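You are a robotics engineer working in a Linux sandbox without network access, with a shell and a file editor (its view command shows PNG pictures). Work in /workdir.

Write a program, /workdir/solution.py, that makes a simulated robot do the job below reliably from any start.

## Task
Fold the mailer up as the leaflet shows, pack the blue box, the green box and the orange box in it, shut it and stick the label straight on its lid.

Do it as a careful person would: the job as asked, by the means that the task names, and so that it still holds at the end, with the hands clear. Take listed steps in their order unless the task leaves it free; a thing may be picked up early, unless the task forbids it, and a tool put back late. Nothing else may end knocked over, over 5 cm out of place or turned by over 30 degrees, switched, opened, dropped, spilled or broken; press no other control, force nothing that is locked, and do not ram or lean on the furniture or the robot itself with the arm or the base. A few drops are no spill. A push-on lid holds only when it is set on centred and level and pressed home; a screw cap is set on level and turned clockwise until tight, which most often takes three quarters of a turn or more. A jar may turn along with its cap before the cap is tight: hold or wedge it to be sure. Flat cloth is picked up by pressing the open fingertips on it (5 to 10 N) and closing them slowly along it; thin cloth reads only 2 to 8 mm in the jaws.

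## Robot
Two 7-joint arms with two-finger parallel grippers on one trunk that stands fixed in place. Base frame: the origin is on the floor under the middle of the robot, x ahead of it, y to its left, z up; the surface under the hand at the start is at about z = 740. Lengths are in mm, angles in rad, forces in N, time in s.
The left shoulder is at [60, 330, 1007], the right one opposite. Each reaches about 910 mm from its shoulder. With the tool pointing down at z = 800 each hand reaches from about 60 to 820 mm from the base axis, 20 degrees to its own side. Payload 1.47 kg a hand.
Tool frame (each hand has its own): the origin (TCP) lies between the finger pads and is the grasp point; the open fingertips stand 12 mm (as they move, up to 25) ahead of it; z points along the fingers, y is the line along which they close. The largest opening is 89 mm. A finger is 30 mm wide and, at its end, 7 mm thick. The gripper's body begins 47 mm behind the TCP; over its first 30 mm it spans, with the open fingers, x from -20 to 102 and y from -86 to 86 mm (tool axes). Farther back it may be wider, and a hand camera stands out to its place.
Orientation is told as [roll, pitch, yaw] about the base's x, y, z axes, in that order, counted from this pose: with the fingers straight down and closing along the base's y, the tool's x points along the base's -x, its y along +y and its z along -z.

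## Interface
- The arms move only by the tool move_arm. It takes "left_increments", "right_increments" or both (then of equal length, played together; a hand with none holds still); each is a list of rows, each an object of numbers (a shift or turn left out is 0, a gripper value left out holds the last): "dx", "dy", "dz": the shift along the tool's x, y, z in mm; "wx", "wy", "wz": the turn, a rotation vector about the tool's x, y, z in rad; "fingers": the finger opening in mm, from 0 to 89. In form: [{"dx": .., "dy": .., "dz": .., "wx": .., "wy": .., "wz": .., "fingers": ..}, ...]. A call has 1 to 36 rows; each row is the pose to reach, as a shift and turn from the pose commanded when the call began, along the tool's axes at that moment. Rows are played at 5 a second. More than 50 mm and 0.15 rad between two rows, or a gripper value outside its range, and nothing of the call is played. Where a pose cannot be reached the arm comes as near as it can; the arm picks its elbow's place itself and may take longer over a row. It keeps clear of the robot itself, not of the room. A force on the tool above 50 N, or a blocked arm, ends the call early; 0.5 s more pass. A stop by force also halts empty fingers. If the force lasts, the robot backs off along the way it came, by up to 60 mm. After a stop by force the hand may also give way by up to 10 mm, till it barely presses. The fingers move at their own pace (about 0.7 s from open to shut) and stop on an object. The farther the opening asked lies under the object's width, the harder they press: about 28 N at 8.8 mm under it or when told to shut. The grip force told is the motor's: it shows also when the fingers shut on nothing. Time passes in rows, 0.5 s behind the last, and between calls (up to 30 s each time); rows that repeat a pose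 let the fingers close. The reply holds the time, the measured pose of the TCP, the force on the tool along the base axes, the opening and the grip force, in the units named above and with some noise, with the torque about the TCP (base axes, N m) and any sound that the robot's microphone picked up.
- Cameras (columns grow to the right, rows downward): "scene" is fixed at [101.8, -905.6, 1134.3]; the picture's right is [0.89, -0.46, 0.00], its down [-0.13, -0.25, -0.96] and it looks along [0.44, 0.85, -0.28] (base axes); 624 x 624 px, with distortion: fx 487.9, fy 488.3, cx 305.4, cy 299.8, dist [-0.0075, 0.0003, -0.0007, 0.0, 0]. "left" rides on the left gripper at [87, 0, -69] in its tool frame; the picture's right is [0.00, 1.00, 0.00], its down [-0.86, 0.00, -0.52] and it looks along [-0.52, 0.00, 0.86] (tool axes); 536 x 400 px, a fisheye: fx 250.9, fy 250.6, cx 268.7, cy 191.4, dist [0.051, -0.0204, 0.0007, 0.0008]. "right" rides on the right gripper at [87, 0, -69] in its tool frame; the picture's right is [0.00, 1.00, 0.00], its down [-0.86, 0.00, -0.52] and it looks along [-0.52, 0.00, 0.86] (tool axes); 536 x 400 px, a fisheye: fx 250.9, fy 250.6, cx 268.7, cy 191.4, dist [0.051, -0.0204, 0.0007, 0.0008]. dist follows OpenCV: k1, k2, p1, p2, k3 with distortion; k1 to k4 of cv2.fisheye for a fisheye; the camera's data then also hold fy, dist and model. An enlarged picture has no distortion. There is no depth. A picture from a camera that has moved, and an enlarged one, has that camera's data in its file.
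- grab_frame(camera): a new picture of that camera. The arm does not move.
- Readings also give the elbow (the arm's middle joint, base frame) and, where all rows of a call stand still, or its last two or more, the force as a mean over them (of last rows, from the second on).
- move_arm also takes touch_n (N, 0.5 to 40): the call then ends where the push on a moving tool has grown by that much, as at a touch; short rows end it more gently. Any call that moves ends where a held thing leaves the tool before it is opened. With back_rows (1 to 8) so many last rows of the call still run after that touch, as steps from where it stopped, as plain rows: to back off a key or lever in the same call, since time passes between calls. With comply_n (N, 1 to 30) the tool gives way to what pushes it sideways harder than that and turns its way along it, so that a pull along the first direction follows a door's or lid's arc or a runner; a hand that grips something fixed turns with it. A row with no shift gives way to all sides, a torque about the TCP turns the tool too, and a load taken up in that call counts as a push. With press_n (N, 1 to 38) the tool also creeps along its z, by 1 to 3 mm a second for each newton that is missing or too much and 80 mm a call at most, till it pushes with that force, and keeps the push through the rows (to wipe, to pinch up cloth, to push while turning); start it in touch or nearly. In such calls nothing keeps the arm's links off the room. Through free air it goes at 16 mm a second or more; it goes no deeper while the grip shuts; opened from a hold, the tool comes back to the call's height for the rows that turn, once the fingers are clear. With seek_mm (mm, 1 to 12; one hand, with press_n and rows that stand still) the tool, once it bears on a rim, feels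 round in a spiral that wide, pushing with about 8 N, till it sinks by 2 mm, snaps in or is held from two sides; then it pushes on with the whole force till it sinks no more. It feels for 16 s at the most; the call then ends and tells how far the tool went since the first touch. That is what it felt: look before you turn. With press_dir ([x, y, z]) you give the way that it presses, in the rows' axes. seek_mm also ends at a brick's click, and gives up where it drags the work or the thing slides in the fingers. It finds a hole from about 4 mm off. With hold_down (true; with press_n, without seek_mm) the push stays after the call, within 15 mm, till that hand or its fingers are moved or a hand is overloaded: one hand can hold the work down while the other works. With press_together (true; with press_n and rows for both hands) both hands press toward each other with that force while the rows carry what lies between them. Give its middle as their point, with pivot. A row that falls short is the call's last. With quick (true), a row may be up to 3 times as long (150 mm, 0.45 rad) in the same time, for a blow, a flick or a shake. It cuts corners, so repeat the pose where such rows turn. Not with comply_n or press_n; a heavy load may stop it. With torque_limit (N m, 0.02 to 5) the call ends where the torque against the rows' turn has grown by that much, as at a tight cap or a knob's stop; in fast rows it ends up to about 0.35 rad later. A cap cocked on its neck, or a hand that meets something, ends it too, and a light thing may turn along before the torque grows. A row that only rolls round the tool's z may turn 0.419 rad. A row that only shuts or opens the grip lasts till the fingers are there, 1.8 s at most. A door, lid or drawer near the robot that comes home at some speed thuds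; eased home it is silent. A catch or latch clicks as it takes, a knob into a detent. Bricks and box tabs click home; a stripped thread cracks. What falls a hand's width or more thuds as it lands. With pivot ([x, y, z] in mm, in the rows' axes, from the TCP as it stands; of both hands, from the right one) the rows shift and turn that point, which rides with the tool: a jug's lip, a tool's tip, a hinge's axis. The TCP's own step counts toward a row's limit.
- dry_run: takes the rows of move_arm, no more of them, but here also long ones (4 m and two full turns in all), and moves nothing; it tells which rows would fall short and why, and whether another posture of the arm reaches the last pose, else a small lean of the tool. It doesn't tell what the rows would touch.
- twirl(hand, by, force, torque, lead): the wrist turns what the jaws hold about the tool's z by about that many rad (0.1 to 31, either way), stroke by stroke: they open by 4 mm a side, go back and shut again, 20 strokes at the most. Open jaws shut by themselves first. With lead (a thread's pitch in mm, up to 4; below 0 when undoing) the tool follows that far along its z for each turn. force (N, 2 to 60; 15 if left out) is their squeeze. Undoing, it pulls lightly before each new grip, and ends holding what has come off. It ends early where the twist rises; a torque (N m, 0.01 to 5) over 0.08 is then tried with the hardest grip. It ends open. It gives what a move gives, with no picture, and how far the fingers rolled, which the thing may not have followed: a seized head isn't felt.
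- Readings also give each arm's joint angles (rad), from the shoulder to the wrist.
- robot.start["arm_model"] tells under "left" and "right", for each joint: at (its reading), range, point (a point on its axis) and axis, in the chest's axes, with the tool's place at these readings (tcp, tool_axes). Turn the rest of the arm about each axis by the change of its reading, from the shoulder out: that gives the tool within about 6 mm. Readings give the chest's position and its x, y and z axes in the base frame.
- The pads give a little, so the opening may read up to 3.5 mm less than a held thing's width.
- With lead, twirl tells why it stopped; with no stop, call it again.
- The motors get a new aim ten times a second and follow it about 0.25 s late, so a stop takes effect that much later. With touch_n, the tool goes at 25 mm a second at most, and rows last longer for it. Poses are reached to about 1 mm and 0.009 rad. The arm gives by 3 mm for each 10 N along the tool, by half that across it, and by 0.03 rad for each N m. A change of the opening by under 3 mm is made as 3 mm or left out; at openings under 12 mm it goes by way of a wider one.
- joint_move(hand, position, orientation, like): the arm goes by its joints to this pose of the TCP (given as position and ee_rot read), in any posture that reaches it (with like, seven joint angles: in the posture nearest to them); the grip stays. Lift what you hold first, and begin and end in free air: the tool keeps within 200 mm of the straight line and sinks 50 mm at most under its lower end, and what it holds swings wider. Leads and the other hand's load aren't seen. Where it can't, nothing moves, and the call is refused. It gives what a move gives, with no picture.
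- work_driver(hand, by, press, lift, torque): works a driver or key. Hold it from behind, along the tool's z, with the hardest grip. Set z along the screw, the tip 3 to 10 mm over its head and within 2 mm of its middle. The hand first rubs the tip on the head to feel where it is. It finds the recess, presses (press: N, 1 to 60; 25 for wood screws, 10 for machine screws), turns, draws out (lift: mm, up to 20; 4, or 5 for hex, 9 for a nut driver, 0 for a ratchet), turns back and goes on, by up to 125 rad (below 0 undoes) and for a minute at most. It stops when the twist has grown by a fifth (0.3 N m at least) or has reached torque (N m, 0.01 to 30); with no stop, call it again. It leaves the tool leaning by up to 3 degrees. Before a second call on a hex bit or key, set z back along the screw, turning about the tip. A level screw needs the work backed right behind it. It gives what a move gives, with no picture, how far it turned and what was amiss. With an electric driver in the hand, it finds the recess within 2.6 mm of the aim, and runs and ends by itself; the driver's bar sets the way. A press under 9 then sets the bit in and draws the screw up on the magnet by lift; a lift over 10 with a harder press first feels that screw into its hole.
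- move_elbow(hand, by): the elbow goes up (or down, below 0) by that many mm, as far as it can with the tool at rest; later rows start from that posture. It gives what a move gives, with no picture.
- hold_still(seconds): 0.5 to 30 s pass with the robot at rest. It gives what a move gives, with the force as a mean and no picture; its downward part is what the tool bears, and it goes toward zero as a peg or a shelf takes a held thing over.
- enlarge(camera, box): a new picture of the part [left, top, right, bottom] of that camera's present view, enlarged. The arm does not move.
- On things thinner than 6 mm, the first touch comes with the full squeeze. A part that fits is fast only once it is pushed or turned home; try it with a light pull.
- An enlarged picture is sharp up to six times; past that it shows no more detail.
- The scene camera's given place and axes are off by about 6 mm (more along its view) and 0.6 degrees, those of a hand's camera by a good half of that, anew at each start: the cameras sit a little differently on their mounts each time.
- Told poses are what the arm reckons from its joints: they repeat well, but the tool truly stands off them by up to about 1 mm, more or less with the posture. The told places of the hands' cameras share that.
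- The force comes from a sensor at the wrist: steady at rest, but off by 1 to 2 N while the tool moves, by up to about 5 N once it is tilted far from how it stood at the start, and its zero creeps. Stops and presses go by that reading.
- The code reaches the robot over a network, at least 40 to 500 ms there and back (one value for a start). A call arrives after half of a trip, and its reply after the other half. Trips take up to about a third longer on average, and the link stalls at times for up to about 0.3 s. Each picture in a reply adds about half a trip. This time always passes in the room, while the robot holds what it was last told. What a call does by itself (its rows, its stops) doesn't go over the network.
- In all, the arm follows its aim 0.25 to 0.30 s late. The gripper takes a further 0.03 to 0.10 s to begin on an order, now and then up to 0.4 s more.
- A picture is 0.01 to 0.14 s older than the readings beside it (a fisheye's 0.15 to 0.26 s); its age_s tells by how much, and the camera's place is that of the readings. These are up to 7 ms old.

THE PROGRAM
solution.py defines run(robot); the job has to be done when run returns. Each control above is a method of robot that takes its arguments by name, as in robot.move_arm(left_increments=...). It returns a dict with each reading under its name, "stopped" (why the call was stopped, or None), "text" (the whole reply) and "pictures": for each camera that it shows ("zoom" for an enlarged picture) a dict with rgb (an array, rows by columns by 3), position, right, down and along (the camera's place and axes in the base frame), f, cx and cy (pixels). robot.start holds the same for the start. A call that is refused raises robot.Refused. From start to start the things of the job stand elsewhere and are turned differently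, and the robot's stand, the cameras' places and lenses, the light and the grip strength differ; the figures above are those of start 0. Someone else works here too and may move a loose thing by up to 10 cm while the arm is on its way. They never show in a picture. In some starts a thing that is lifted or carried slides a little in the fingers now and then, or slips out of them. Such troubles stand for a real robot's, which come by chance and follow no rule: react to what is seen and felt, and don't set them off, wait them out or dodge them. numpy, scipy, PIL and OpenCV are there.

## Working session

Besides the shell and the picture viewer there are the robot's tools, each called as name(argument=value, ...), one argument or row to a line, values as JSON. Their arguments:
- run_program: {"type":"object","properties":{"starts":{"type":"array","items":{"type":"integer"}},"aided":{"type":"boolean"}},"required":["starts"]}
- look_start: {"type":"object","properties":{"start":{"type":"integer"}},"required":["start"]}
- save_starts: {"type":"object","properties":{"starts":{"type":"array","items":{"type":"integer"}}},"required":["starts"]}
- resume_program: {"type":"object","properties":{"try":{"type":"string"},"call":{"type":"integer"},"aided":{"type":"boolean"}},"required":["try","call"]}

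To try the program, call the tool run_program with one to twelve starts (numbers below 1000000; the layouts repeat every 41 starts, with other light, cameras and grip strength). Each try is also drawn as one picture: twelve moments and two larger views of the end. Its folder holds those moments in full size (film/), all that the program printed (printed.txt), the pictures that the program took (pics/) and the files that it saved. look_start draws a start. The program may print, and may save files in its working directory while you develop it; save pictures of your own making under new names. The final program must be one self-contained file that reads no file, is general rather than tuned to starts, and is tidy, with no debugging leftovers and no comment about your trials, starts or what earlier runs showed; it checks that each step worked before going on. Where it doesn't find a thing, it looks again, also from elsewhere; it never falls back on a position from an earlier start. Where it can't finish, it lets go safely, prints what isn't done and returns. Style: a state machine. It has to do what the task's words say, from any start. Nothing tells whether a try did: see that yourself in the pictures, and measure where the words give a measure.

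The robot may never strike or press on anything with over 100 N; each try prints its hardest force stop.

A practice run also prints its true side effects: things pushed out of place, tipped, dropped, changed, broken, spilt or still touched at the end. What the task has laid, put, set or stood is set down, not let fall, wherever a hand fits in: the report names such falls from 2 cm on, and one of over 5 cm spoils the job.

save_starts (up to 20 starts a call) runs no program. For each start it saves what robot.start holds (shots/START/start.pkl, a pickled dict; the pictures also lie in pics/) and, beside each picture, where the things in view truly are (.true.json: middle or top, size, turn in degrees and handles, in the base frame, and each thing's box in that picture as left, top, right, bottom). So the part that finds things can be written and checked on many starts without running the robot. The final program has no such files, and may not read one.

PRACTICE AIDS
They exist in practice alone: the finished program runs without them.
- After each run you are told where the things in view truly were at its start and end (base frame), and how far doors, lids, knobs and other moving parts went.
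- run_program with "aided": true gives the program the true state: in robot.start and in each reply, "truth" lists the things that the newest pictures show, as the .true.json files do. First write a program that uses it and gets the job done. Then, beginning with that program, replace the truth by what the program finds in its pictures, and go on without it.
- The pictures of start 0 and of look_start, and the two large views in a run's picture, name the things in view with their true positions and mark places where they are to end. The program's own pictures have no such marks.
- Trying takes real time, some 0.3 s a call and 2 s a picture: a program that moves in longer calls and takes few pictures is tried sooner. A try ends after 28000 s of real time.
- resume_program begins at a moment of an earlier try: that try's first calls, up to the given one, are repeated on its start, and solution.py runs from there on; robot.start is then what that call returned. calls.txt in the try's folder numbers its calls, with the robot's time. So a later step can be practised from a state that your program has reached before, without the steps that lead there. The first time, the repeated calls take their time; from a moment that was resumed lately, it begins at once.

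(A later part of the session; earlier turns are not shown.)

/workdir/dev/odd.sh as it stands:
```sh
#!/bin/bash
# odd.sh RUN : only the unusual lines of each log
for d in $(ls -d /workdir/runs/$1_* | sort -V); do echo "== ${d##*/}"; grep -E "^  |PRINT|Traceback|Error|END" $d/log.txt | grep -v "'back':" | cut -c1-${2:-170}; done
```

run_program(
  starts=[25,32,33,34,35,36,37,38,39],
  aided=true,
)

```text
start 25: the program ran to its end; ended at 1370 s after 670 calls; force stops 0; side effects: sp lenses was dropped, not set down; green box was let fall 11 cm into its place; picture: runs/071_start25/film.png
truly, at the start (base frame, mm): mailer middle [640.0, 14.0, 741.0], turned 53.0 degrees; blue box middle [463.0, 423.0, 748.0], turned -21.0 degrees; mailer inside top [637.0, 16.0, 743.0], turned 53.0 degrees; green box middle [487.0, 328.0, 748.0], turned -74.0 degrees; orange box middle [634.0, 360.0, 748.0], turned -86.0 degrees; label middle [550.0, -260.0, 800.0], turned -87.0 degrees; mailer tuck flap middle [436.0, 166.0, 741.0], turned to -0.0 degrees (shut 90.0, open 0.0); mailer right lid wing middle [567.0, 203.0, 741.0], turned to 0.0 degrees (shut 90.0, open 0.0); mailer left lid wing middle [438.0, 30.0, 741.0], turned to 0.0 degrees (shut 90.0, open 0.0); mailer left back ear middle [504.0, -25.0, 741.0], turned to 0.0 degrees (shut 90.0, open 0.0); mailer lid middle [502.0, 117.0, 741.0], turned to -0.0 degrees (shut 90.0, open 0.0); mailer left inner wall middle [517.0, -151.0, 741.0], turned to -0.0 degrees (shut 90.0, open 0.0); mailer left wall top middle [540.0, -121.0, 741.0], turned to -0.0 degrees (shut 90.0, open 0.0); mailer left outer wall middle [563.0, -90.0, 741.0], turned to -0.0 degrees (shut 90.0, open 0.0); mailer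 right back ear middle [639.0, 155.0, 741.0], turned to 0.0 degrees (shut 90.0, open 0.0); mailer back wall middle [570.0, 66.0, 741.0], turned to -0.0 degrees (shut 90.0, open 0.0)
truly, at the end (base frame, mm): mailer middle [459.0, 31.0, 741.0], turned -90.0 degrees; label middle [460.0, 10.0, 812.0], turned -91.0 degrees; mailer left wall top middle [459.0, 121.0, 813.0], turned to 88.4 degrees (shut 90.0, open 0.0)
truly, parts that move: mailer tuck flap turns from 90 (shut) to 0 (open) degrees: -0 at the start, -35.9 to 115.7 on the way, 88.1 at the end; mailer right lid wing turns from 90 (shut) to 0 (open) degrees: 0 at the start, 0 to 165.5 on the way, 93.8 at the end; mailer left lid wing turns from 90 (shut) to 0 (open) degrees: 0 at the start, 0 to 166.4 on the way, 94.6 at the end; mailer left back ear turns from 90 (shut) to 0 (open) degrees: 0 at the start, 0 to 166.1 on the way, 89.5 at the end; mailer lid turns from 90 (shut) to 0 (open) degrees: -0 at the start, -4.9 to 91.5 on the way, 91.5 at the end; mailer left inner wall turns from 90 (shut) to 0 (open) degrees: -0 at the start, -0 to 109.6 on the way, 91.1 at the end; mailer left wall top turns from 90 (shut) to 0 (open) degrees: -0 at the start, -0 to 91.6 on the way, 88.4 at the end; mailer left outer wall turns from 90 (shut) to 0 (open) degrees: -0 at the start, -0 to 90.3 on the way, 89.6 at the end
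Trying to pack the boxes: the green box has slipped from the fingers.

start 32: the program ran to its end; ended at 1546 s after 679 calls; force stops 0; side effects: sp lenses was dropped, not set down; green box was let fall 10 cm into its place; picture: runs/071_start32/film.png
truly, at the start (base frame, mm): mailer middle [549.0, -23.0, 741.0], turned -63.0 degrees; blue box middle [645.0, 281.0, 748.0], turned 117.0 degrees; mailer inside top [553.0, -21.0, 743.0], turned -63.0 degrees; green box middle [344.0, 53.0, 748.0], turned 63.0 degrees; orange box middle [360.0, 294.0, 748.0], turned 121.0 degrees; label middle [412.0, -359.0, 800.0], turned -93.0 degrees; mailer right front ear middle [523.0, -162.0, 741.0], turned to -0.0 degrees (shut 90.0, open 0.0); label feeder middle [460.0, -362.0, 775.0], turned -93.0 degrees; mailer right outer wall middle [607.0, -138.0, 741.0], turned to -0.0 degrees (shut 90.0, open 0.0); mailer right wall top middle [625.0, -173.0, 741.0], turned to -0.0 degrees (shut 90.0, open 0.0); mailer right inner wall middle [642.0, -207.0, 741.0], turned to -0.0 degrees (shut 90.0, open 0.0); mailer front wall middle [472.0, -62.0, 741.0], turned to 0.0 degrees (shut 90.0, open 0.0); mailer left inner wall middle [456.0, 161.0, 741.0], turned to -0.0 degrees (shut 90.0, open 0.0); mailer left wall top middle [473.0, 127.0, 741.0], turned to -0.0 degrees (shut 90.0, open 0.0); mailer left outer wall middle [491.0, 92.0, 741.0], turned to -0.0 degrees (shut 90.0, open 0.0); mailer right back ear middle [676.0, -85.0, 741.0], turned to 0.0 degrees (shut 90.0, open 0.0)
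truly, at the end (base frame, mm): mailer middle [457.0, 28.0, 741.0], turned -90.0 degrees; label middle [457.0, 7.0, 812.0], turned -92.0 degrees; label feeder middle [460.0, -362.0, 775.0], turned -93.0 degrees; mailer left wall top middle [457.0, 118.0, 813.0], turned to 88.6 degrees (shut 90.0, open 0.0)
truly, parts that move: mailer right front ear turns from 90 (shut) to 0 (open) degrees: -0 at the start, -9.6 to 161.7 on the way, 89.5 at the end; mailer right outer wall turns from 90 (shut) to 0 (open) degrees: -0 at the start, -0 to 90.4 on the way, 89.6 at the end; mailer right wall top turns from 90 (shut) to 0 (open) degrees: -0 at the start, -0 to 90.3 on the way, 87.6 at the end; mailer right inner wall turns from 90 (shut) to 0 (open) degrees: -0 at the start, -0 to 110.3 on the way, 91.8 at the end; mailer front wall turns from 90 (shut) to 0 (open) degrees: 0 at the start, 0 to 139.7 on the way, 89.3 at the end; mailer left inner wall turns from 90 (shut) to 0 (open) degrees: -0 at the start, -0 to 109.3 on the way, 90.8 at the end; mailer left wall top turns from 90 (shut) to 0 (open) degrees: -0 at the start, -0 to 92.2 on the way, 88.6 at the end; mailer left outer wall turns from 90 (shut) to 0 (open) degrees: -0 at the start, -0 to 90.4 on the way, 89.6 at the end
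Trying to pack the boxes: the green box has slipped from the fingers.

start 33: the program ran to its end; ended at 1681 s after 734 calls; force stops 0; side effects: sp lenses was dropped, not set down; green box was let fall 11 cm into its place; picture: runs/071_start33/film.png
truly, at the start (base frame, mm): mailer middle [470.0, -177.0, 741.0], turned -47.0 degrees; blue box middle [578.0, 205.0, 748.0], turned -61.0 degrees; mailer inside top [473.0, -174.0, 743.0], turned -47.0 degrees; green box middle [410.0, 358.0, 748.0], turned 58.0 degrees; orange box middle [468.0, 179.0, 748.0], turned -13.0 degrees; label middle [368.0, -401.0, 800.0], turned -115.0 degrees; mailer front wall middle [407.0, -236.0, 741.0], turned to 0.0 degrees (shut 90.0, open 0.0); mailer left front ear middle [331.0, -154.0, 741.0], turned to -0.0 degrees (shut 90.0, open 0.0); mailer left outer wall middle [382.0, -83.0, 741.0], turned to -0.0 degrees (shut 90.0, open 0.0); mailer right front ear middle [486.0, -317.0, 741.0], turned to -0.0 degrees (shut 90.0, open 0.0); mailer back wall middle [534.0, -117.0, 741.0], turned to -0.0 degrees (shut 90.0, open 0.0); mailer right outer wall middle [559.0, -270.0, 741.0], turned to -0.0 degrees (shut 90.0, open 0.0); mailer left wall top middle [355.0, -55.0, 741.0], turned to -0.0 degrees (shut 90.0, open 0.0); mailer left back ear middle [455.0, -36.0, 741.0], turned to 0.0 degrees (shut 90.0, open 0.0); label feeder middle [412.0, -421.0, 775.0], turned -115.0 degrees; mailer right back ear middle [610.0, -200.0, 741.0], turned to 0.0 degrees (shut 90.0, open 0.0)
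truly, at the end (base frame, mm): mailer middle [460.0, 28.0, 741.0], turned -90.0 degrees; label middle [459.0, 8.0, 812.0], turned -91.0 degrees; label feeder middle [412.0, -421.0, 775.0], turned -115.0 degrees; mailer left wall top middle [460.0, 118.0, 813.0], turned to 87.6 degrees (shut 90.0, open 0.0)
truly, parts that move: mailer front wall turns from 90 (shut) to 0 (open) degrees: 0 at the start, 0 to 139.2 on the way, 89.3 at the end; mailer left front ear turns from 90 (shut) to 0 (open) degrees: -0 at the start, -8.4 to 156.6 on the way, 89.5 at the end; mailer left outer wall turns from 90 (shut) to 0 (open) degrees: -0 at the start, -0 to 90.3 on the way, 89.6 at the end; mailer right front ear turns from 90 (shut) to 0 (open) degrees: -0 at the start, -8.4 to 159.3 on the way, 89.5 at the end; mailer back wall turns from 90 (shut) to 0 (open) degrees: -0 at the start, -0.1 to 91.1 on the way, 91.1 at the end; mailer right outer wall turns from 90 (shut) to 0 (open) degrees: -0 at the start, -0 to 90.4 on the way, 89.7 at the end; mailer left wall top turns from 90 (shut) to 0 (open) degrees: -0 at the start, -0 to 91.2 on the way, 87.6 at the end; mailer left back ear turns from 90 (shut) to 0 (open) degrees: 0 at the start, 0 to 166.8 on the way, 89.5 at the end
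Trying to make room: the blue box has slipped from the fingers.
Trying to pack the boxes: the blue box has slipped from the fingers.
Trying to pack the boxes: the green box has slipped from the fingers.

start 34: the program ran to its end; ended at 1465 s after 682 calls; force stops 0; side effects: sp lenses was dropped, not set down; green box was let fall 10 cm into its place; picture: runs/071_start34/film.png
truly, at the start (base frame, mm): mailer middle [345.0, -142.0, 741.0], turned -101.0 degrees; blue box middle [398.0, 222.0, 748.0], turned -37.0 degrees; mailer inside top [349.0, -143.0, 743.0], turned -101.0 degrees; green box middle [508.0, 75.0, 748.0], turned -166.0 degrees; orange box middle [627.0, 263.0, 748.0], turned -43.0 degrees; label middle [390.0, -419.0, 800.0], turned -123.0 degrees; mailer left inner wall middle [385.0, 59.0, 741.0], turned to -0.0 degrees (shut 90.0, open 0.0); mailer left wall top middle [377.0, 22.0, 741.0], turned to -0.0 degrees (shut 90.0, open 0.0); mailer left outer wall middle [370.0, -16.0, 741.0], turned to -0.0 degrees (shut 90.0, open 0.0); mailer left back ear middle [451.0, -48.0, 741.0], turned to 0.0 degrees (shut 90.0, open 0.0); mailer back wall middle [431.0, -159.0, 741.0], turned to -0.0 degrees (shut 90.0, open 0.0); mailer right back ear middle [407.0, -269.0, 741.0], turned to 0.0 degrees (shut 90.0, open 0.0); mailer left front ear middle [283.0, -15.0, 741.0], turned to -0.0 degrees (shut 90.0, open 0.0); mailer lid middle [514.0, -175.0, 741.0], turned to -0.0 degrees (shut 90.0, open 0.0); mailer right lid wing middle [493.0, -281.0, 741.0], turned to 0.0 degrees (shut 90.0, open 0.0); mailer right outer wall middle [320.0, -269.0, 741.0], turned to -0.0 degrees (shut 90.0, open 0.0)
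truly, at the end (base frame, mm): mailer middle [458.0, 27.0, 741.0], turned -90.0 degrees; label middle [458.0, 6.0, 812.0], turned -91.0 degrees; label feeder middle [431.0, -445.0, 775.0], turned -123.0 degrees; mailer leaflet middle [653.0, -499.0, 873.0], turned -87.0 degrees; mailer left wall top middle [459.0, 117.0, 813.0], turned to 87.7 degrees (shut 90.0, open 0.0)
truly, parts that move: mailer left inner wall turns from 90 (shut) to 0 (open) degrees: -0 at the start, -0 to 109.8 on the way, 91.7 at the end; mailer left wall top turns from 90 (shut) to 0 (open) degrees: -0 at the start, -0 to 90.9 on the way, 87.7 at the end; mailer left outer wall turns from 90 (shut) to 0 (open) degrees: -0 at the start, -0 to 90.3 on the way, 89.6 at the end; mailer left back ear turns from 90 (shut) to 0 (open) degrees: 0 at the start, 0 to 167.2 on the way, 89.5 at the end; mailer back wall turns from 90 (shut) to 0 (open) degrees: -0 at the start, -0.1 to 91.1 on the way, 91.1 at the end; mailer right back ear turns from 90 (shut) to 0 (open) degrees: 0 at the start, 0 to 166.7 on the way, 89.5 at the end; mailer left front ear turns from 90 (shut) to 0 (open) degrees: -0 at the start, -8.3 to 159.4 on the way, 89.5 at the end; mailer lid turns from 90 (shut) to 0 (open) degrees: -0 at the start, -4.1 to 91.5 on the way, 91.5 at the end
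Trying to pack the boxes: the green box has slipped from the fingers.

start 35: the program ran to its end; ended at 1511 s after 728 calls; force stops 0; side effects: sp lenses was dropped, not set down; green box was let fall 10 cm into its place; picture: runs/071_start35/film.png
truly, at the start (base frame, mm): mailer middle [450.0, -102.0, 741.0], turned -95.0 degrees; blue box middle [602.0, 192.0, 748.0], turned 128.0 degrees; mailer inside top [454.0, -103.0, 743.0], turned -95.0 degrees; green box middle [546.0, 394.0, 748.0], turned -85.0 degrees; orange box middle [361.0, 298.0, 748.0], turned 57.0 degrees; label middle [617.0, -434.0, 800.0], turned -63.0 degrees; mailer back wall middle [537.0, -110.0, 741.0], turned to -0.0 degrees (shut 90.0, open 0.0); mailer right outer wall middle [439.0, -231.0, 741.0], turned to -0.0 degrees (shut 90.0, open 0.0); mailer right back ear middle [525.0, -222.0, 741.0], turned to 0.0 degrees (shut 90.0, open 0.0); mailer front wall middle [363.0, -95.0, 741.0], turned to 0.0 degrees (shut 90.0, open 0.0); mailer right wall top middle [435.0, -270.0, 741.0], turned to -0.0 degrees (shut 90.0, open 0.0); mailer right front ear middle [355.0, -207.0, 741.0], turned to -0.0 degrees (shut 90.0, open 0.0); mailer right inner wall middle [432.0, -307.0, 741.0], turned to -0.0 degrees (shut 90.0, open 0.0); mailer lid middle [621.0, -117.0, 741.0], turned to -0.0 degrees (shut 90.0, open 0.0); mailer right lid wing middle [611.0, -225.0, 741.0], turned to 0.0 degrees (shut 90.0, open 0.0); mailer left back ear middle [544.0, 3.0, 741.0], turned to 0.0 degrees (shut 90.0, open 0.0)
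truly, at the end (base frame, mm): mailer middle [461.0, 30.0, 741.0], turned -90.0 degrees; label middle [460.0, 9.0, 812.0], turned -92.0 degrees; mailer left wall top middle [461.0, 120.0, 813.0], turned to 88.5 degrees (shut 90.0, open 0.0)
truly, parts that move: mailer back wall turns from 90 (shut) to 0 (open) degrees: -0 at the start, -0.1 to 91.1 on the way, 91.1 at the end; mailer right outer wall turns from 90 (shut) to 0 (open) degrees: -0 at the start, -0 to 90.5 on the way, 89.7 at the end; mailer right back ear turns from 90 (shut) to 0 (open) degrees: 0 at the start, 0 to 166.3 on the way, 89.5 at the end; mailer front wall turns from 90 (shut) to 0 (open) degrees: 0 at the start, 0 to 138.4 on the way, 89.3 at the end; mailer right wall top turns from 90 (shut) to 0 (open) degrees: -0 at the start, -0 to 84.5 on the way, 81 at the end; mailer right front ear turns from 90 (shut) to 0 (open) degrees: -0 at the start, -6.9 to 157.7 on the way, 89.5 at the end; mailer right inner wall turns from 90 (shut) to 0 (open) degrees: -0 at the start, -0 to 110 on the way, 98.3 at the end; mailer lid turns from 90 (shut) to 0 (open) degrees: -0 at the start, -4.8 to 91.5 on the way, 91.5 at the end
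Trying to make room: the orange box has slipped from the fingers.
Trying to pack the boxes: the green box has slipped from the fingers.

start 36: the program ran to its end; ended at 1468 s after 704 calls; force stops 0; side effects: sp lenses was dropped, not set down; green box was let fall 10 cm into its place; picture: runs/071_start36/film.png
truly, at the start (base frame, mm): mailer middle [585.0, -248.0, 741.0], turned 45.0 degrees; blue box middle [689.0, 151.0, 748.0], turned 88.0 degrees; mailer inside top [582.0, -246.0, 743.0], turned 45.0 degrees; green box middle [580.0, 241.0, 748.0], turned 154.0 degrees; orange box middle [485.0, 51.0, 748.0], turned 16.0 degrees; label middle [520.0, -445.0, 800.0], turned -108.0 degrees; mailer left outer wall middle [494.0, -340.0, 741.0], turned to -0.0 degrees (shut 90.0, open 0.0); mailer left back ear middle [445.0, -268.0, 741.0], turned to 0.0 degrees (shut 90.0, open 0.0); mailer left wall top middle [466.0, -368.0, 741.0], turned to -0.0 degrees (shut 90.0, open 0.0); mailer left inner wall middle [440.0, -394.0, 741.0], turned to -0.0 degrees (shut 90.0, open 0.0); mailer left front ear middle [566.0, -389.0, 741.0], turned to -0.0 degrees (shut 90.0, open 0.0); mailer left lid wing middle [387.0, -204.0, 741.0], turned to 0.0 degrees (shut 90.0, open 0.0); mailer back wall middle [523.0, -187.0, 741.0], turned to -0.0 degrees (shut 90.0, open 0.0); label feeder middle [566.0, -460.0, 775.0], turned -108.0 degrees; mailer front wall middle [646.0, -310.0, 741.0], turned to 0.0 degrees (shut 90.0, open 0.0); mailer lid middle [462.0, -127.0, 741.0], turned to -0.0 degrees (shut 90.0, open 0.0)
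truly, at the end (base frame, mm): mailer middle [459.0, 24.0, 741.0], turned -90.0 degrees; label middle [459.0, 4.0, 812.0], turned -91.0 degrees; label feeder middle [566.0, -460.0, 775.0], turned -108.0 degrees; mailer left wall top middle [460.0, 114.0, 813.0], turned to 89.1 degrees (shut 90.0, open 0.0)
truly, parts that move: mailer left outer wall turns from 90 (shut) to 0 (open) degrees: -0 at the start, -0 to 90.3 on the way, 89.6 at the end; mailer left back ear turns from 90 (shut) to 0 (open) degrees: 0 at the start, 0 to 166.5 on the way, 89.5 at the end; mailer left wall top turns from 90 (shut) to 0 (open) degrees: -0 at the start, -0 to 92.8 on the way, 89.1 at the end; mailer left inner wall turns from 90 (shut) to 0 (open) degrees: -0 at the start, -0 to 110.9 on the way, 90.3 at the end; mailer left front ear turns from 90 (shut) to 0 (open) degrees: -0 at the start, -6 to 158.1 on the way, 89.5 at the end; mailer left lid wing turns from 90 (shut) to 0 (open) degrees: 0 at the start, 0 to 167.4 on the way, 94.4 at the end; mailer back wall turns from 90 (shut) to 0 (open) degrees: -0 at the start, -0.1 to 91.1 on the way, 91.1 at the end; mailer front wall turns from 90 (shut) to 0 (open) degrees: 0 at the start, 0 to 138 on the way, 89.3 at the end
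Trying to pack the boxes: the green box has slipped from the fingers.

start 37: the program ran to its end; ended at 1370 s after 686 calls; force stops 0; side effects: sp lenses was dropped, not set down; green box was let fall 9 cm into its place; picture: runs/071_start37/film.png
truly, at the start (base frame, mm): mailer middle [450.0, 59.0, 741.0], turned -104.0 degrees; blue box middle [406.0, 349.0, 748.0], turned -68.0 degrees; mailer inside top [454.0, 58.0, 743.0], turned -104.0 degrees; green box middle [530.0, 344.0, 748.0], turned 32.0 degrees; orange box middle [718.0, 190.0, 748.0], turned -42.0 degrees; label middle [567.0, -165.0, 800.0], turned -94.0 degrees; mailer right back ear middle [507.0, -71.0, 741.0], turned to 0.0 degrees (shut 90.0, open 0.0); label feeder middle [615.0, -169.0, 775.0], turned -94.0 degrees; mailer right lid wing middle [592.0, -87.0, 741.0], turned to 0.0 degrees (shut 90.0, open 0.0); mailer right outer wall middle [420.0, -67.0, 741.0], turned to -0.0 degrees (shut 90.0, open 0.0); mailer right wall top middle [411.0, -105.0, 741.0], turned to -0.0 degrees (shut 90.0, open 0.0); mailer left inner wall middle [498.0, 259.0, 741.0], turned to -0.0 degrees (shut 90.0, open 0.0); mailer right inner wall middle [402.0, -141.0, 741.0], turned to -0.0 degrees (shut 90.0, open 0.0); mailer left wall top middle [489.0, 222.0, 741.0], turned to -0.0 degrees (shut 90.0, open 0.0); mailer back wall middle [535.0, 38.0, 741.0], turned to -0.0 degrees (shut 90.0, open 0.0); mailer lid middle [618.0, 18.0, 741.0], turned to -0.0 degrees (shut 90.0, open 0.0)
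truly, at the end (base frame, mm): mailer middle [459.0, 50.0, 741.0], turned -91.0 degrees; label middle [459.0, 31.0, 812.0], turned -92.0 degrees; mailer left wall top middle [461.0, 141.0, 813.0], turned to 88.8 degrees (shut 90.0, open 0.0); mailer left outer wall middle [461.0, 144.0, 777.0], turned to 89.6 degrees (shut 90.0, open 0.0)
truly, parts that move: mailer right back ear turns from 90 (shut) to 0 (open) degrees: 0 at the start, 0 to 167.2 on the way, 89.5 at the end; mailer right lid wing turns from 90 (shut) to 0 (open) degrees: 0 at the start, 0 to 165.9 on the way, 94.1 at the end; mailer right outer wall turns from 90 (shut) to 0 (open) degrees: -0 at the start, -0 to 90.4 on the way, 89.6 at the end; mailer right wall top turns from 90 (shut) to 0 (open) degrees: -0 at the start, -0 to 90.9 on the way, 88.8 at the end; mailer left inner wall turns from 90 (shut) to 0 (open) degrees: -0 at the start, -0 to 109.5 on the way, 90.6 at the end; mailer right inner wall turns from 90 (shut) to 0 (open) degrees: -0 at the start, -0 to 110.4 on the way, 90.7 at the end; mailer left wall top turns from 90 (shut) to 0 (open) degrees: -0 at the start, -0 to 91.1 on the way, 88.8 at the end; mailer back wall turns from 90 (shut) to 0 (open) degrees: -0 at the start, -0.1 to 91.1 on the way, 91.1 at the end
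Trying to pack the boxes: the green box has slipped from the fingers.

start 38: the program ran to its end; ended at 1541 s after 688 calls; force stops 0; side effects: sp lenses was dropped, not set down; green box was let fall 11 cm into its place; picture: runs/071_start38/film.png
truly, at the start (base frame, mm): mailer middle [464.0, -34.0, 741.0], turned -50.0 degrees; blue box middle [453.0, 292.0, 748.0], turned 109.0 degrees; mailer inside top [467.0, -32.0, 743.0], turned -50.0 degrees; green box middle [579.0, 244.0, 748.0], turned 21.0 degrees; orange box middle [314.0, 209.0, 748.0], turned 148.0 degrees; label middle [422.0, -353.0, 800.0], turned -124.0 degrees; mailer left lid wing middle [527.0, 159.0, 741.0], turned to 0.0 degrees (shut 90.0, open 0.0); mailer left back ear middle [458.0, 107.0, 741.0], turned to 0.0 degrees (shut 90.0, open 0.0); mailer left inner wall middle [332.0, 123.0, 741.0], turned to -0.0 degrees (shut 90.0, open 0.0); mailer left wall top middle [357.0, 94.0, 741.0], turned to -0.0 degrees (shut 90.0, open 0.0); mailer right front ear middle [471.0, -176.0, 741.0], turned to -0.0 degrees (shut 90.0, open 0.0); mailer left outer wall middle [382.0, 65.0, 741.0], turned to -0.0 degrees (shut 90.0, open 0.0); mailer lid middle [597.0, 76.0, 741.0], turned to -0.0 degrees (shut 90.0, open 0.0); mailer front wall middle [398.0, -90.0, 741.0], turned to 0.0 degrees (shut 90.0, open 0.0); mailer tuck flap middle [659.0, 129.0, 741.0], turned to -0.0 degrees (shut 90.0, open 0.0); mailer right outer wall middle [547.0, -133.0, 741.0], turned to -0.0 degrees (shut 90.0, open 0.0)
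truly, at the end (base frame, mm): mailer middle [462.0, 31.0, 741.0], turned -90.0 degrees; label middle [462.0, 10.0, 812.0], turned -91.0 degrees; label feeder middle [463.0, -380.0, 775.0], turned -124.0 degrees; mailer left wall top middle [461.0, 121.0, 813.0], turned to 86.8 degrees (shut 90.0, open 0.0)
truly, parts that move: mailer left lid wing turns from 90 (shut) to 0 (open) degrees: 0 at the start, 0 to 165.9 on the way, 94.3 at the end; mailer left back ear turns from 90 (shut) to 0 (open) degrees: 0 at the start, 0 to 165.9 on the way, 89.5 at the end; mailer left inner wall turns from 90 (shut) to 0 (open) degrees: -0 at the start, -0 to 109.1 on the way, 92.6 at the end; mailer left wall top turns from 90 (shut) to 0 (open) degrees: -0 at the start, -0 to 89.8 on the way, 86.8 at the end; mailer right front ear turns from 90 (shut) to 0 (open) degrees: -0 at the start, -7 to 157.3 on the way, 89.5 at the end; mailer left outer wall turns from 90 (shut) to 0 (open) degrees: -0 at the start, -0 to 90.3 on the way, 89.6 at the end; mailer lid turns from 90 (shut) to 0 (open) degrees: -0 at the start, -4.7 to 91.5 on the way, 91.5 at the end; mailer front wall turns from 90 (shut) to 0 (open) degrees: 0 at the start, 0 to 138.5 on the way, 89.3 at the end
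Trying to pack the boxes: the green box has slipped from the fingers.

start 39: the program ran to its end; ended at 1660 s after 695 calls; force stops 0; side effects: sp lenses was dropped, not set down; green box was let fall 11 cm into its place; picture: runs/071_start39/film.png
truly, at the start (base frame, mm): mailer middle [379.0, -92.0, 741.0], turned -65.0 degrees; blue box middle [345.0, 207.0, 748.0], turned 50.0 degrees; mailer inside top [382.0, -91.0, 743.0], turned -65.0 degrees; green box middle [519.0, 248.0, 748.0], turned -148.0 degrees; orange box middle [696.0, 100.0, 748.0], turned -151.0 degrees; label middle [528.0, -329.0, 800.0], turned -76.0 degrees; mailer right wall top middle [449.0, -245.0, 741.0], turned to -0.0 degrees (shut 90.0, open 0.0); mailer right inner wall middle [465.0, -279.0, 741.0], turned to -0.0 degrees (shut 90.0, open 0.0); mailer right outer wall middle [433.0, -209.0, 741.0], turned to -0.0 degrees (shut 90.0, open 0.0); label feeder middle [575.0, -317.0, 775.0], turned -76.0 degrees; mailer right front ear middle [348.0, -230.0, 741.0], turned to -0.0 degrees (shut 90.0, open 0.0); mailer right back ear middle [503.0, -159.0, 741.0], turned to 0.0 degrees (shut 90.0, open 0.0); mailer left lid wing middle [489.0, 78.0, 741.0], turned to 0.0 degrees (shut 90.0, open 0.0); mailer left back ear middle [409.0, 46.0, 741.0], turned to 0.0 degrees (shut 90.0, open 0.0); mailer right lid wing middle [580.0, -119.0, 741.0], turned to 0.0 degrees (shut 90.0, open 0.0); mailer front wall middle [300.0, -129.0, 741.0], turned to 0.0 degrees (shut 90.0, open 0.0)
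truly, at the end (base frame, mm): mailer middle [458.0, 28.0, 741.0], turned -90.0 degrees; label middle [459.0, 7.0, 812.0], turned -92.0 degrees; label feeder middle [575.0, -318.0, 775.0], turned -76.0 degrees; mailer left wall top middle [459.0, 118.0, 813.0], turned to 86.8 degrees (shut 90.0, open 0.0)
truly, parts that move: mailer right wall top turns from 90 (shut) to 0 (open) degrees: -0 at the start, -0 to 88.2 on the way, 86.2 at the end; mailer right inner wall turns from 90 (shut) to 0 (open) degrees: -0 at the start, -0 to 109.9 on the way, 93.2 at the end; mailer right outer wall turns from 90 (shut) to 0 (open) degrees: -0 at the start, -0 to 90.4 on the way, 89.6 at the end; mailer right front ear turns from 90 (shut) to 0 (open) degrees: -0 at the start, -9.2 to 157.8 on the way, 89.5 at the end; mailer right back ear turns from 90 (shut) to 0 (open) degrees: 0 at the start, 0 to 166.4 on the way, 89.5 at the end; mailer left lid wing turns from 90 (shut) to 0 (open) degrees: 0 at the start, 0 to 168.6 on the way, 95.7 at the end; mailer left back ear turns from 90 (shut) to 0 (open) degrees: 0 at the start, 0 to 166.8 on the way, 89.5 at the end; mailer right lid wing turns from 90 (shut) to 0 (open) degrees: 0 at the start, 0 to 165.1 on the way, 94 at the end
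Trying to pack the boxes: the green box has slipped from the fingers.
```

```bash
cd /workdir && mv dev/extra.py dev/extra_forced_drop.py.txt && ls dev dev/src && wc dev/src/*.py && cat dev/mk.sh && dev/odd.sh 071 200 | head -120
```

```text
dev:
cam.py
dbg.py
e1.py
e10.py
e11.py
e12.py
e13.py
e14.py
e15.py
e16.py
e17.py
e18.py
e19.py
e2.py
e20.py
e21.py
e3.py
e4.py
e5.py
e6.py
e7.py
e8.py
e9.py
ed.py
extra_forced_drop.py.txt
g2.py
geo.py
geo0.py
keep.py
kin.py
kin2.py
last.sh
lib0.py
lib1.py
looks.py
m.png
m_r0.png
m_r1.png
m_s0.png
m_s1.png
mk.sh
mock.py
mont.py
o.png
ob.pkl
odd.sh
s1.py
s2.py
s3.py
s4.py
s5.py
s6.py
s7.py
slips.py
src
src.py
src_066
src_069
t1.py
t10.py
t11.py
t12.py
t13.py
t14.py
t15.py
t16.py
t17.py
t18.py
t19.py
t2.py
t20.py
t21.py
t22.py
t23.py
t3.py
t4.py
t5.py
t6.py
t7.py
t8.py
t9.py
truth.py
v1.py
v2.py
v3.py
v4.py
v5.py
v6.py
v7.py

dev/src:
a_core.py
b_sight.py
c_plan.py
d_job.py
  456  2452 18625 dev/src/a_core.py
  419  2625 20497 dev/src/b_sight.py
  288  1737 12746 dev/src/c_plan.py
  721  3840 35928 dev/src/d_job.py
 1884 10654 87796 total
#!/bin/bash
# mk.sh [STOP state|-] [run call]   builds solution.py with the debug wrapper; state = last stateNNN.txt at or before call
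cd /workdir; cat dev/src/*.py dev/dbg.py > solution.py
[ -n "$1" ] && [ "$1" != - ] && echo "STOP = [k for k in STATES if '$1' in k][0]" >> solution.py
if [ -n "$2" ]; then f=$(ls runs/$2/state*.txt | awk -v n=$3 '{k=$0; sub(/.*state/,"",k); if (k+0<=n) f=$0} END{print f}'); echo "RESUME = ($3, *$(cat $f))" >> solution.py; fi
[ -f dev/extra.py ] && cat dev/extra.py >> solution.py
python -m pyflakes solution.py 2>/dev/null | grep -v redefinition | head; python -c "exec(open('/workdir/solution.py').read().replace(\"open('log.txt', 'w')\",'0').replace(\"open('trace.txt', 'w')\",'0').replace(\"open('looks.jsonl', 'w')\",'0'))"
== 071_start25
  box #50 green False False cam z185
  box #50 orange False False cam z185
  box #53 green False False cam z119
  box #53 orange False False cam z119
  NOTE #82 move_arm fold:1492 ['right hand out of reach, approached as far as the arm can: row 5 (row 5: the arm is stretched; short by 8.0 mm and 0.0 rad)']
  NOTE #83 move_arm fold:1492 ['right hand out of reach, approached as far as the arm can: row 1 (row 1: the arm is stretched; short by 7.0 mm and 0.0 rad)']
  NOTE #84 move_arm fold:1492 ['right hand out of reach, approached as far as the arm can: row 1 (row 1: the arm is stretched; short by 7.0 mm and 0.0 rad)']
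  NOTE #330 move_arm seat_tab:1633 ['heard: click']
  NOTE #361 move_arm seat_tab:1633 ['heard: click']
  box #403 green False False cam z184
  box #406 green False False cam z119
  box #432 orange True [-1.2, 4.0, 2.2] cam z184
  box #432 blue False False cam z184
  box #435 blue False False cam z118
  NOTE #440 move_arm carry:1438 ['heard: thud']
  DROP green in [-20, 0, 11, -84]
PRINT Trying to pack the boxes: the green box has slipped from the fingers.
  box #481 green False False cam z184
  box #481 blue False False cam z184
  box #484 green False False cam z118
  box #484 blue False False cam z118
  held right seen [0.2, -1.8] -0.6 true [0.3, -1.4, 57.1] -1.7 grip [0.4, 0.9, -0.0] [-1, 0, 0]
END t1370 #670 {'blue': [50, 6, 11, -89], 'green': [-52, 1, 11, -90], 'orange': [-1, 3, 11, -90], 'label': [21, 1, 72, -1]}
== 071_start32
  box #35 orange False False cam z185
  box #35 green False False cam z185
  box #38 orange False False cam z118
  box #38 green False False cam z118
  box #51 green False False cam z185
  box #51 blue False False cam z185
  box #54 green False False cam z117
  box #54 blue False False cam z117
  box #67 orange False False cam z185
  box #67 blue False False cam z185
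  box #70 orange False False cam z117
  box #70 blue False False cam z117
  NOTE #334 move_arm seat_tab:1637 ['heard: click']
  NOTE #378 move_arm seat_tab:1637 ['heard: click']
  box #419 green True [-4.3, -0.1, 0.9] cam z118
  box #444 orange False False cam z185
  box #444 blue False False cam z185
  box #447 orange False False cam z118
  box #447 blue False False cam z118
  NOTE #452 move_arm carry:1438 ['heard: thud']
  DROP green in [-20, -1, 11, -90]
PRINT Trying to pack the boxes: the green box has slipped from the fingers.
  box #493 green False False cam z185
  box #493 blue False False cam z185
  box #496 green False False cam z117
  box #496 blue False False cam z117
  held right seen [2.5, -2.4] 0.9 true [1.0, -0.5, 58.0] 0.2 grip [-0.9, 0.3, -0.0] [0, 1, 0]
END t1545 #679 {'blue': [53, -1, 11, -90], 'green': [-49, 0, 11, -91], 'orange': [1, 0, 11, 89], 'label': [21, 0, 72, -2]}
== 071_start33
  box #34 green False False cam z186
  box #37 green False False cam z118
PRINT Trying to make room: the blue box has slipped from the fingers.
  box #49 green False False cam z184
  box #52 green False False cam z119
  box #65 green False False cam z185
  box #65 blue False False cam z185
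  box #68 green False False cam z118
  box #68 blue False False cam z118
  box #81 orange False False cam z185
  box #81 blue False False cam z185
  box #84 orange False False cam z117
  box #84 blue False False cam z117
  NOTE #363 move_arm seat_tab:1633 ['heard: click']
  NOTE #394 move_arm seat_tab:1633 ['heard: click']
  box #437 green False False cam z185
  box #440 green False False cam z118
PRINT Trying to pack the boxes: the blue box has slipped from the fingers.
  box #468 green False False cam z185
  box #471 green False False cam z118
  box #496 orange False False cam z185
  box #496 blue False False cam z185
  box #499 orange False False cam z118
  box #499 blue False False cam z118
  NOTE #504 move_arm carry:1438 ['heard: thud']
  DROP green in [-14, 0, 11, -86]
PRINT Trying to pack the boxes: the green box has slipped from the fingers.
  box #546 green False False cam z185
  box #546 blue False False cam z185
  box #549 green False False cam z117
  box #549 blue False False cam z117
  look #650 True 0.75 232 [3.2, 2.6, -0.2]  
  held right seen [1.4, -3.2] 0.2 true [-0.6, -2.2, 57.5] -0.5 grip [0.7, 0.7, -0.0] [-1, 1, 0]
END t1680 #734 {'blue': [52, 0, 11, -90], 'green': [-49, 0, 11, -90], 'orange': [2, 0, 11, -90], 'label': [20, -1, 72, -1]}
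== 071_start34
  box #36 green False False cam z184
  box #36 blue False False cam z184
  box #39 green False False cam z118
  box #39 blue False False cam z118
  box #52 orange False False cam z185
  box #52 blue False False cam z185
  box #55 orange False False cam z118
  box #55 blue False False cam z118
  box #68 orange False False cam z186
  box #68 green False False cam z186
  box #71 orange False False cam z117
  box #71 green False False cam z117
  NOTE #343 move_arm seat_tab:1633 ['heard: click']
  NOTE #375 move_arm seat_tab:1637 ['heard: click']
  box #417 orange False False cam z185
  box #417 green False False cam z185
  box #420 orange False False cam z118
  box #420 green False False cam z118
  box #445 blue False False cam z184
  box #448 blue False False cam z118
  NOTE #453 move_arm carry:1438 ['heard: thud']
  DROP green in [-16, 2, 11, 90]
PRINT Trying to pack the boxes: the green box has slipped from the fingers.
  box #494 green False False cam z185
  box #494 blue False False cam z185
  box #497 green False False cam z118
  box #497 blue False False cam z118
  held right seen [-0.5, -2.2] 0.1 true [-0.1, -1.0, 58.0] -1.1 grip [0.7, 0.7, -0.0] [-1, 1, 0]
END t1464 #682 {'blue': [53, 1, 11, -90], 'green': [-50, 1, 11, 89], 'orange': [1, 2, 11, -89], 'label': [21, 0, 72, -1]}
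== 071_start35
  box #44 green False False cam z185
```

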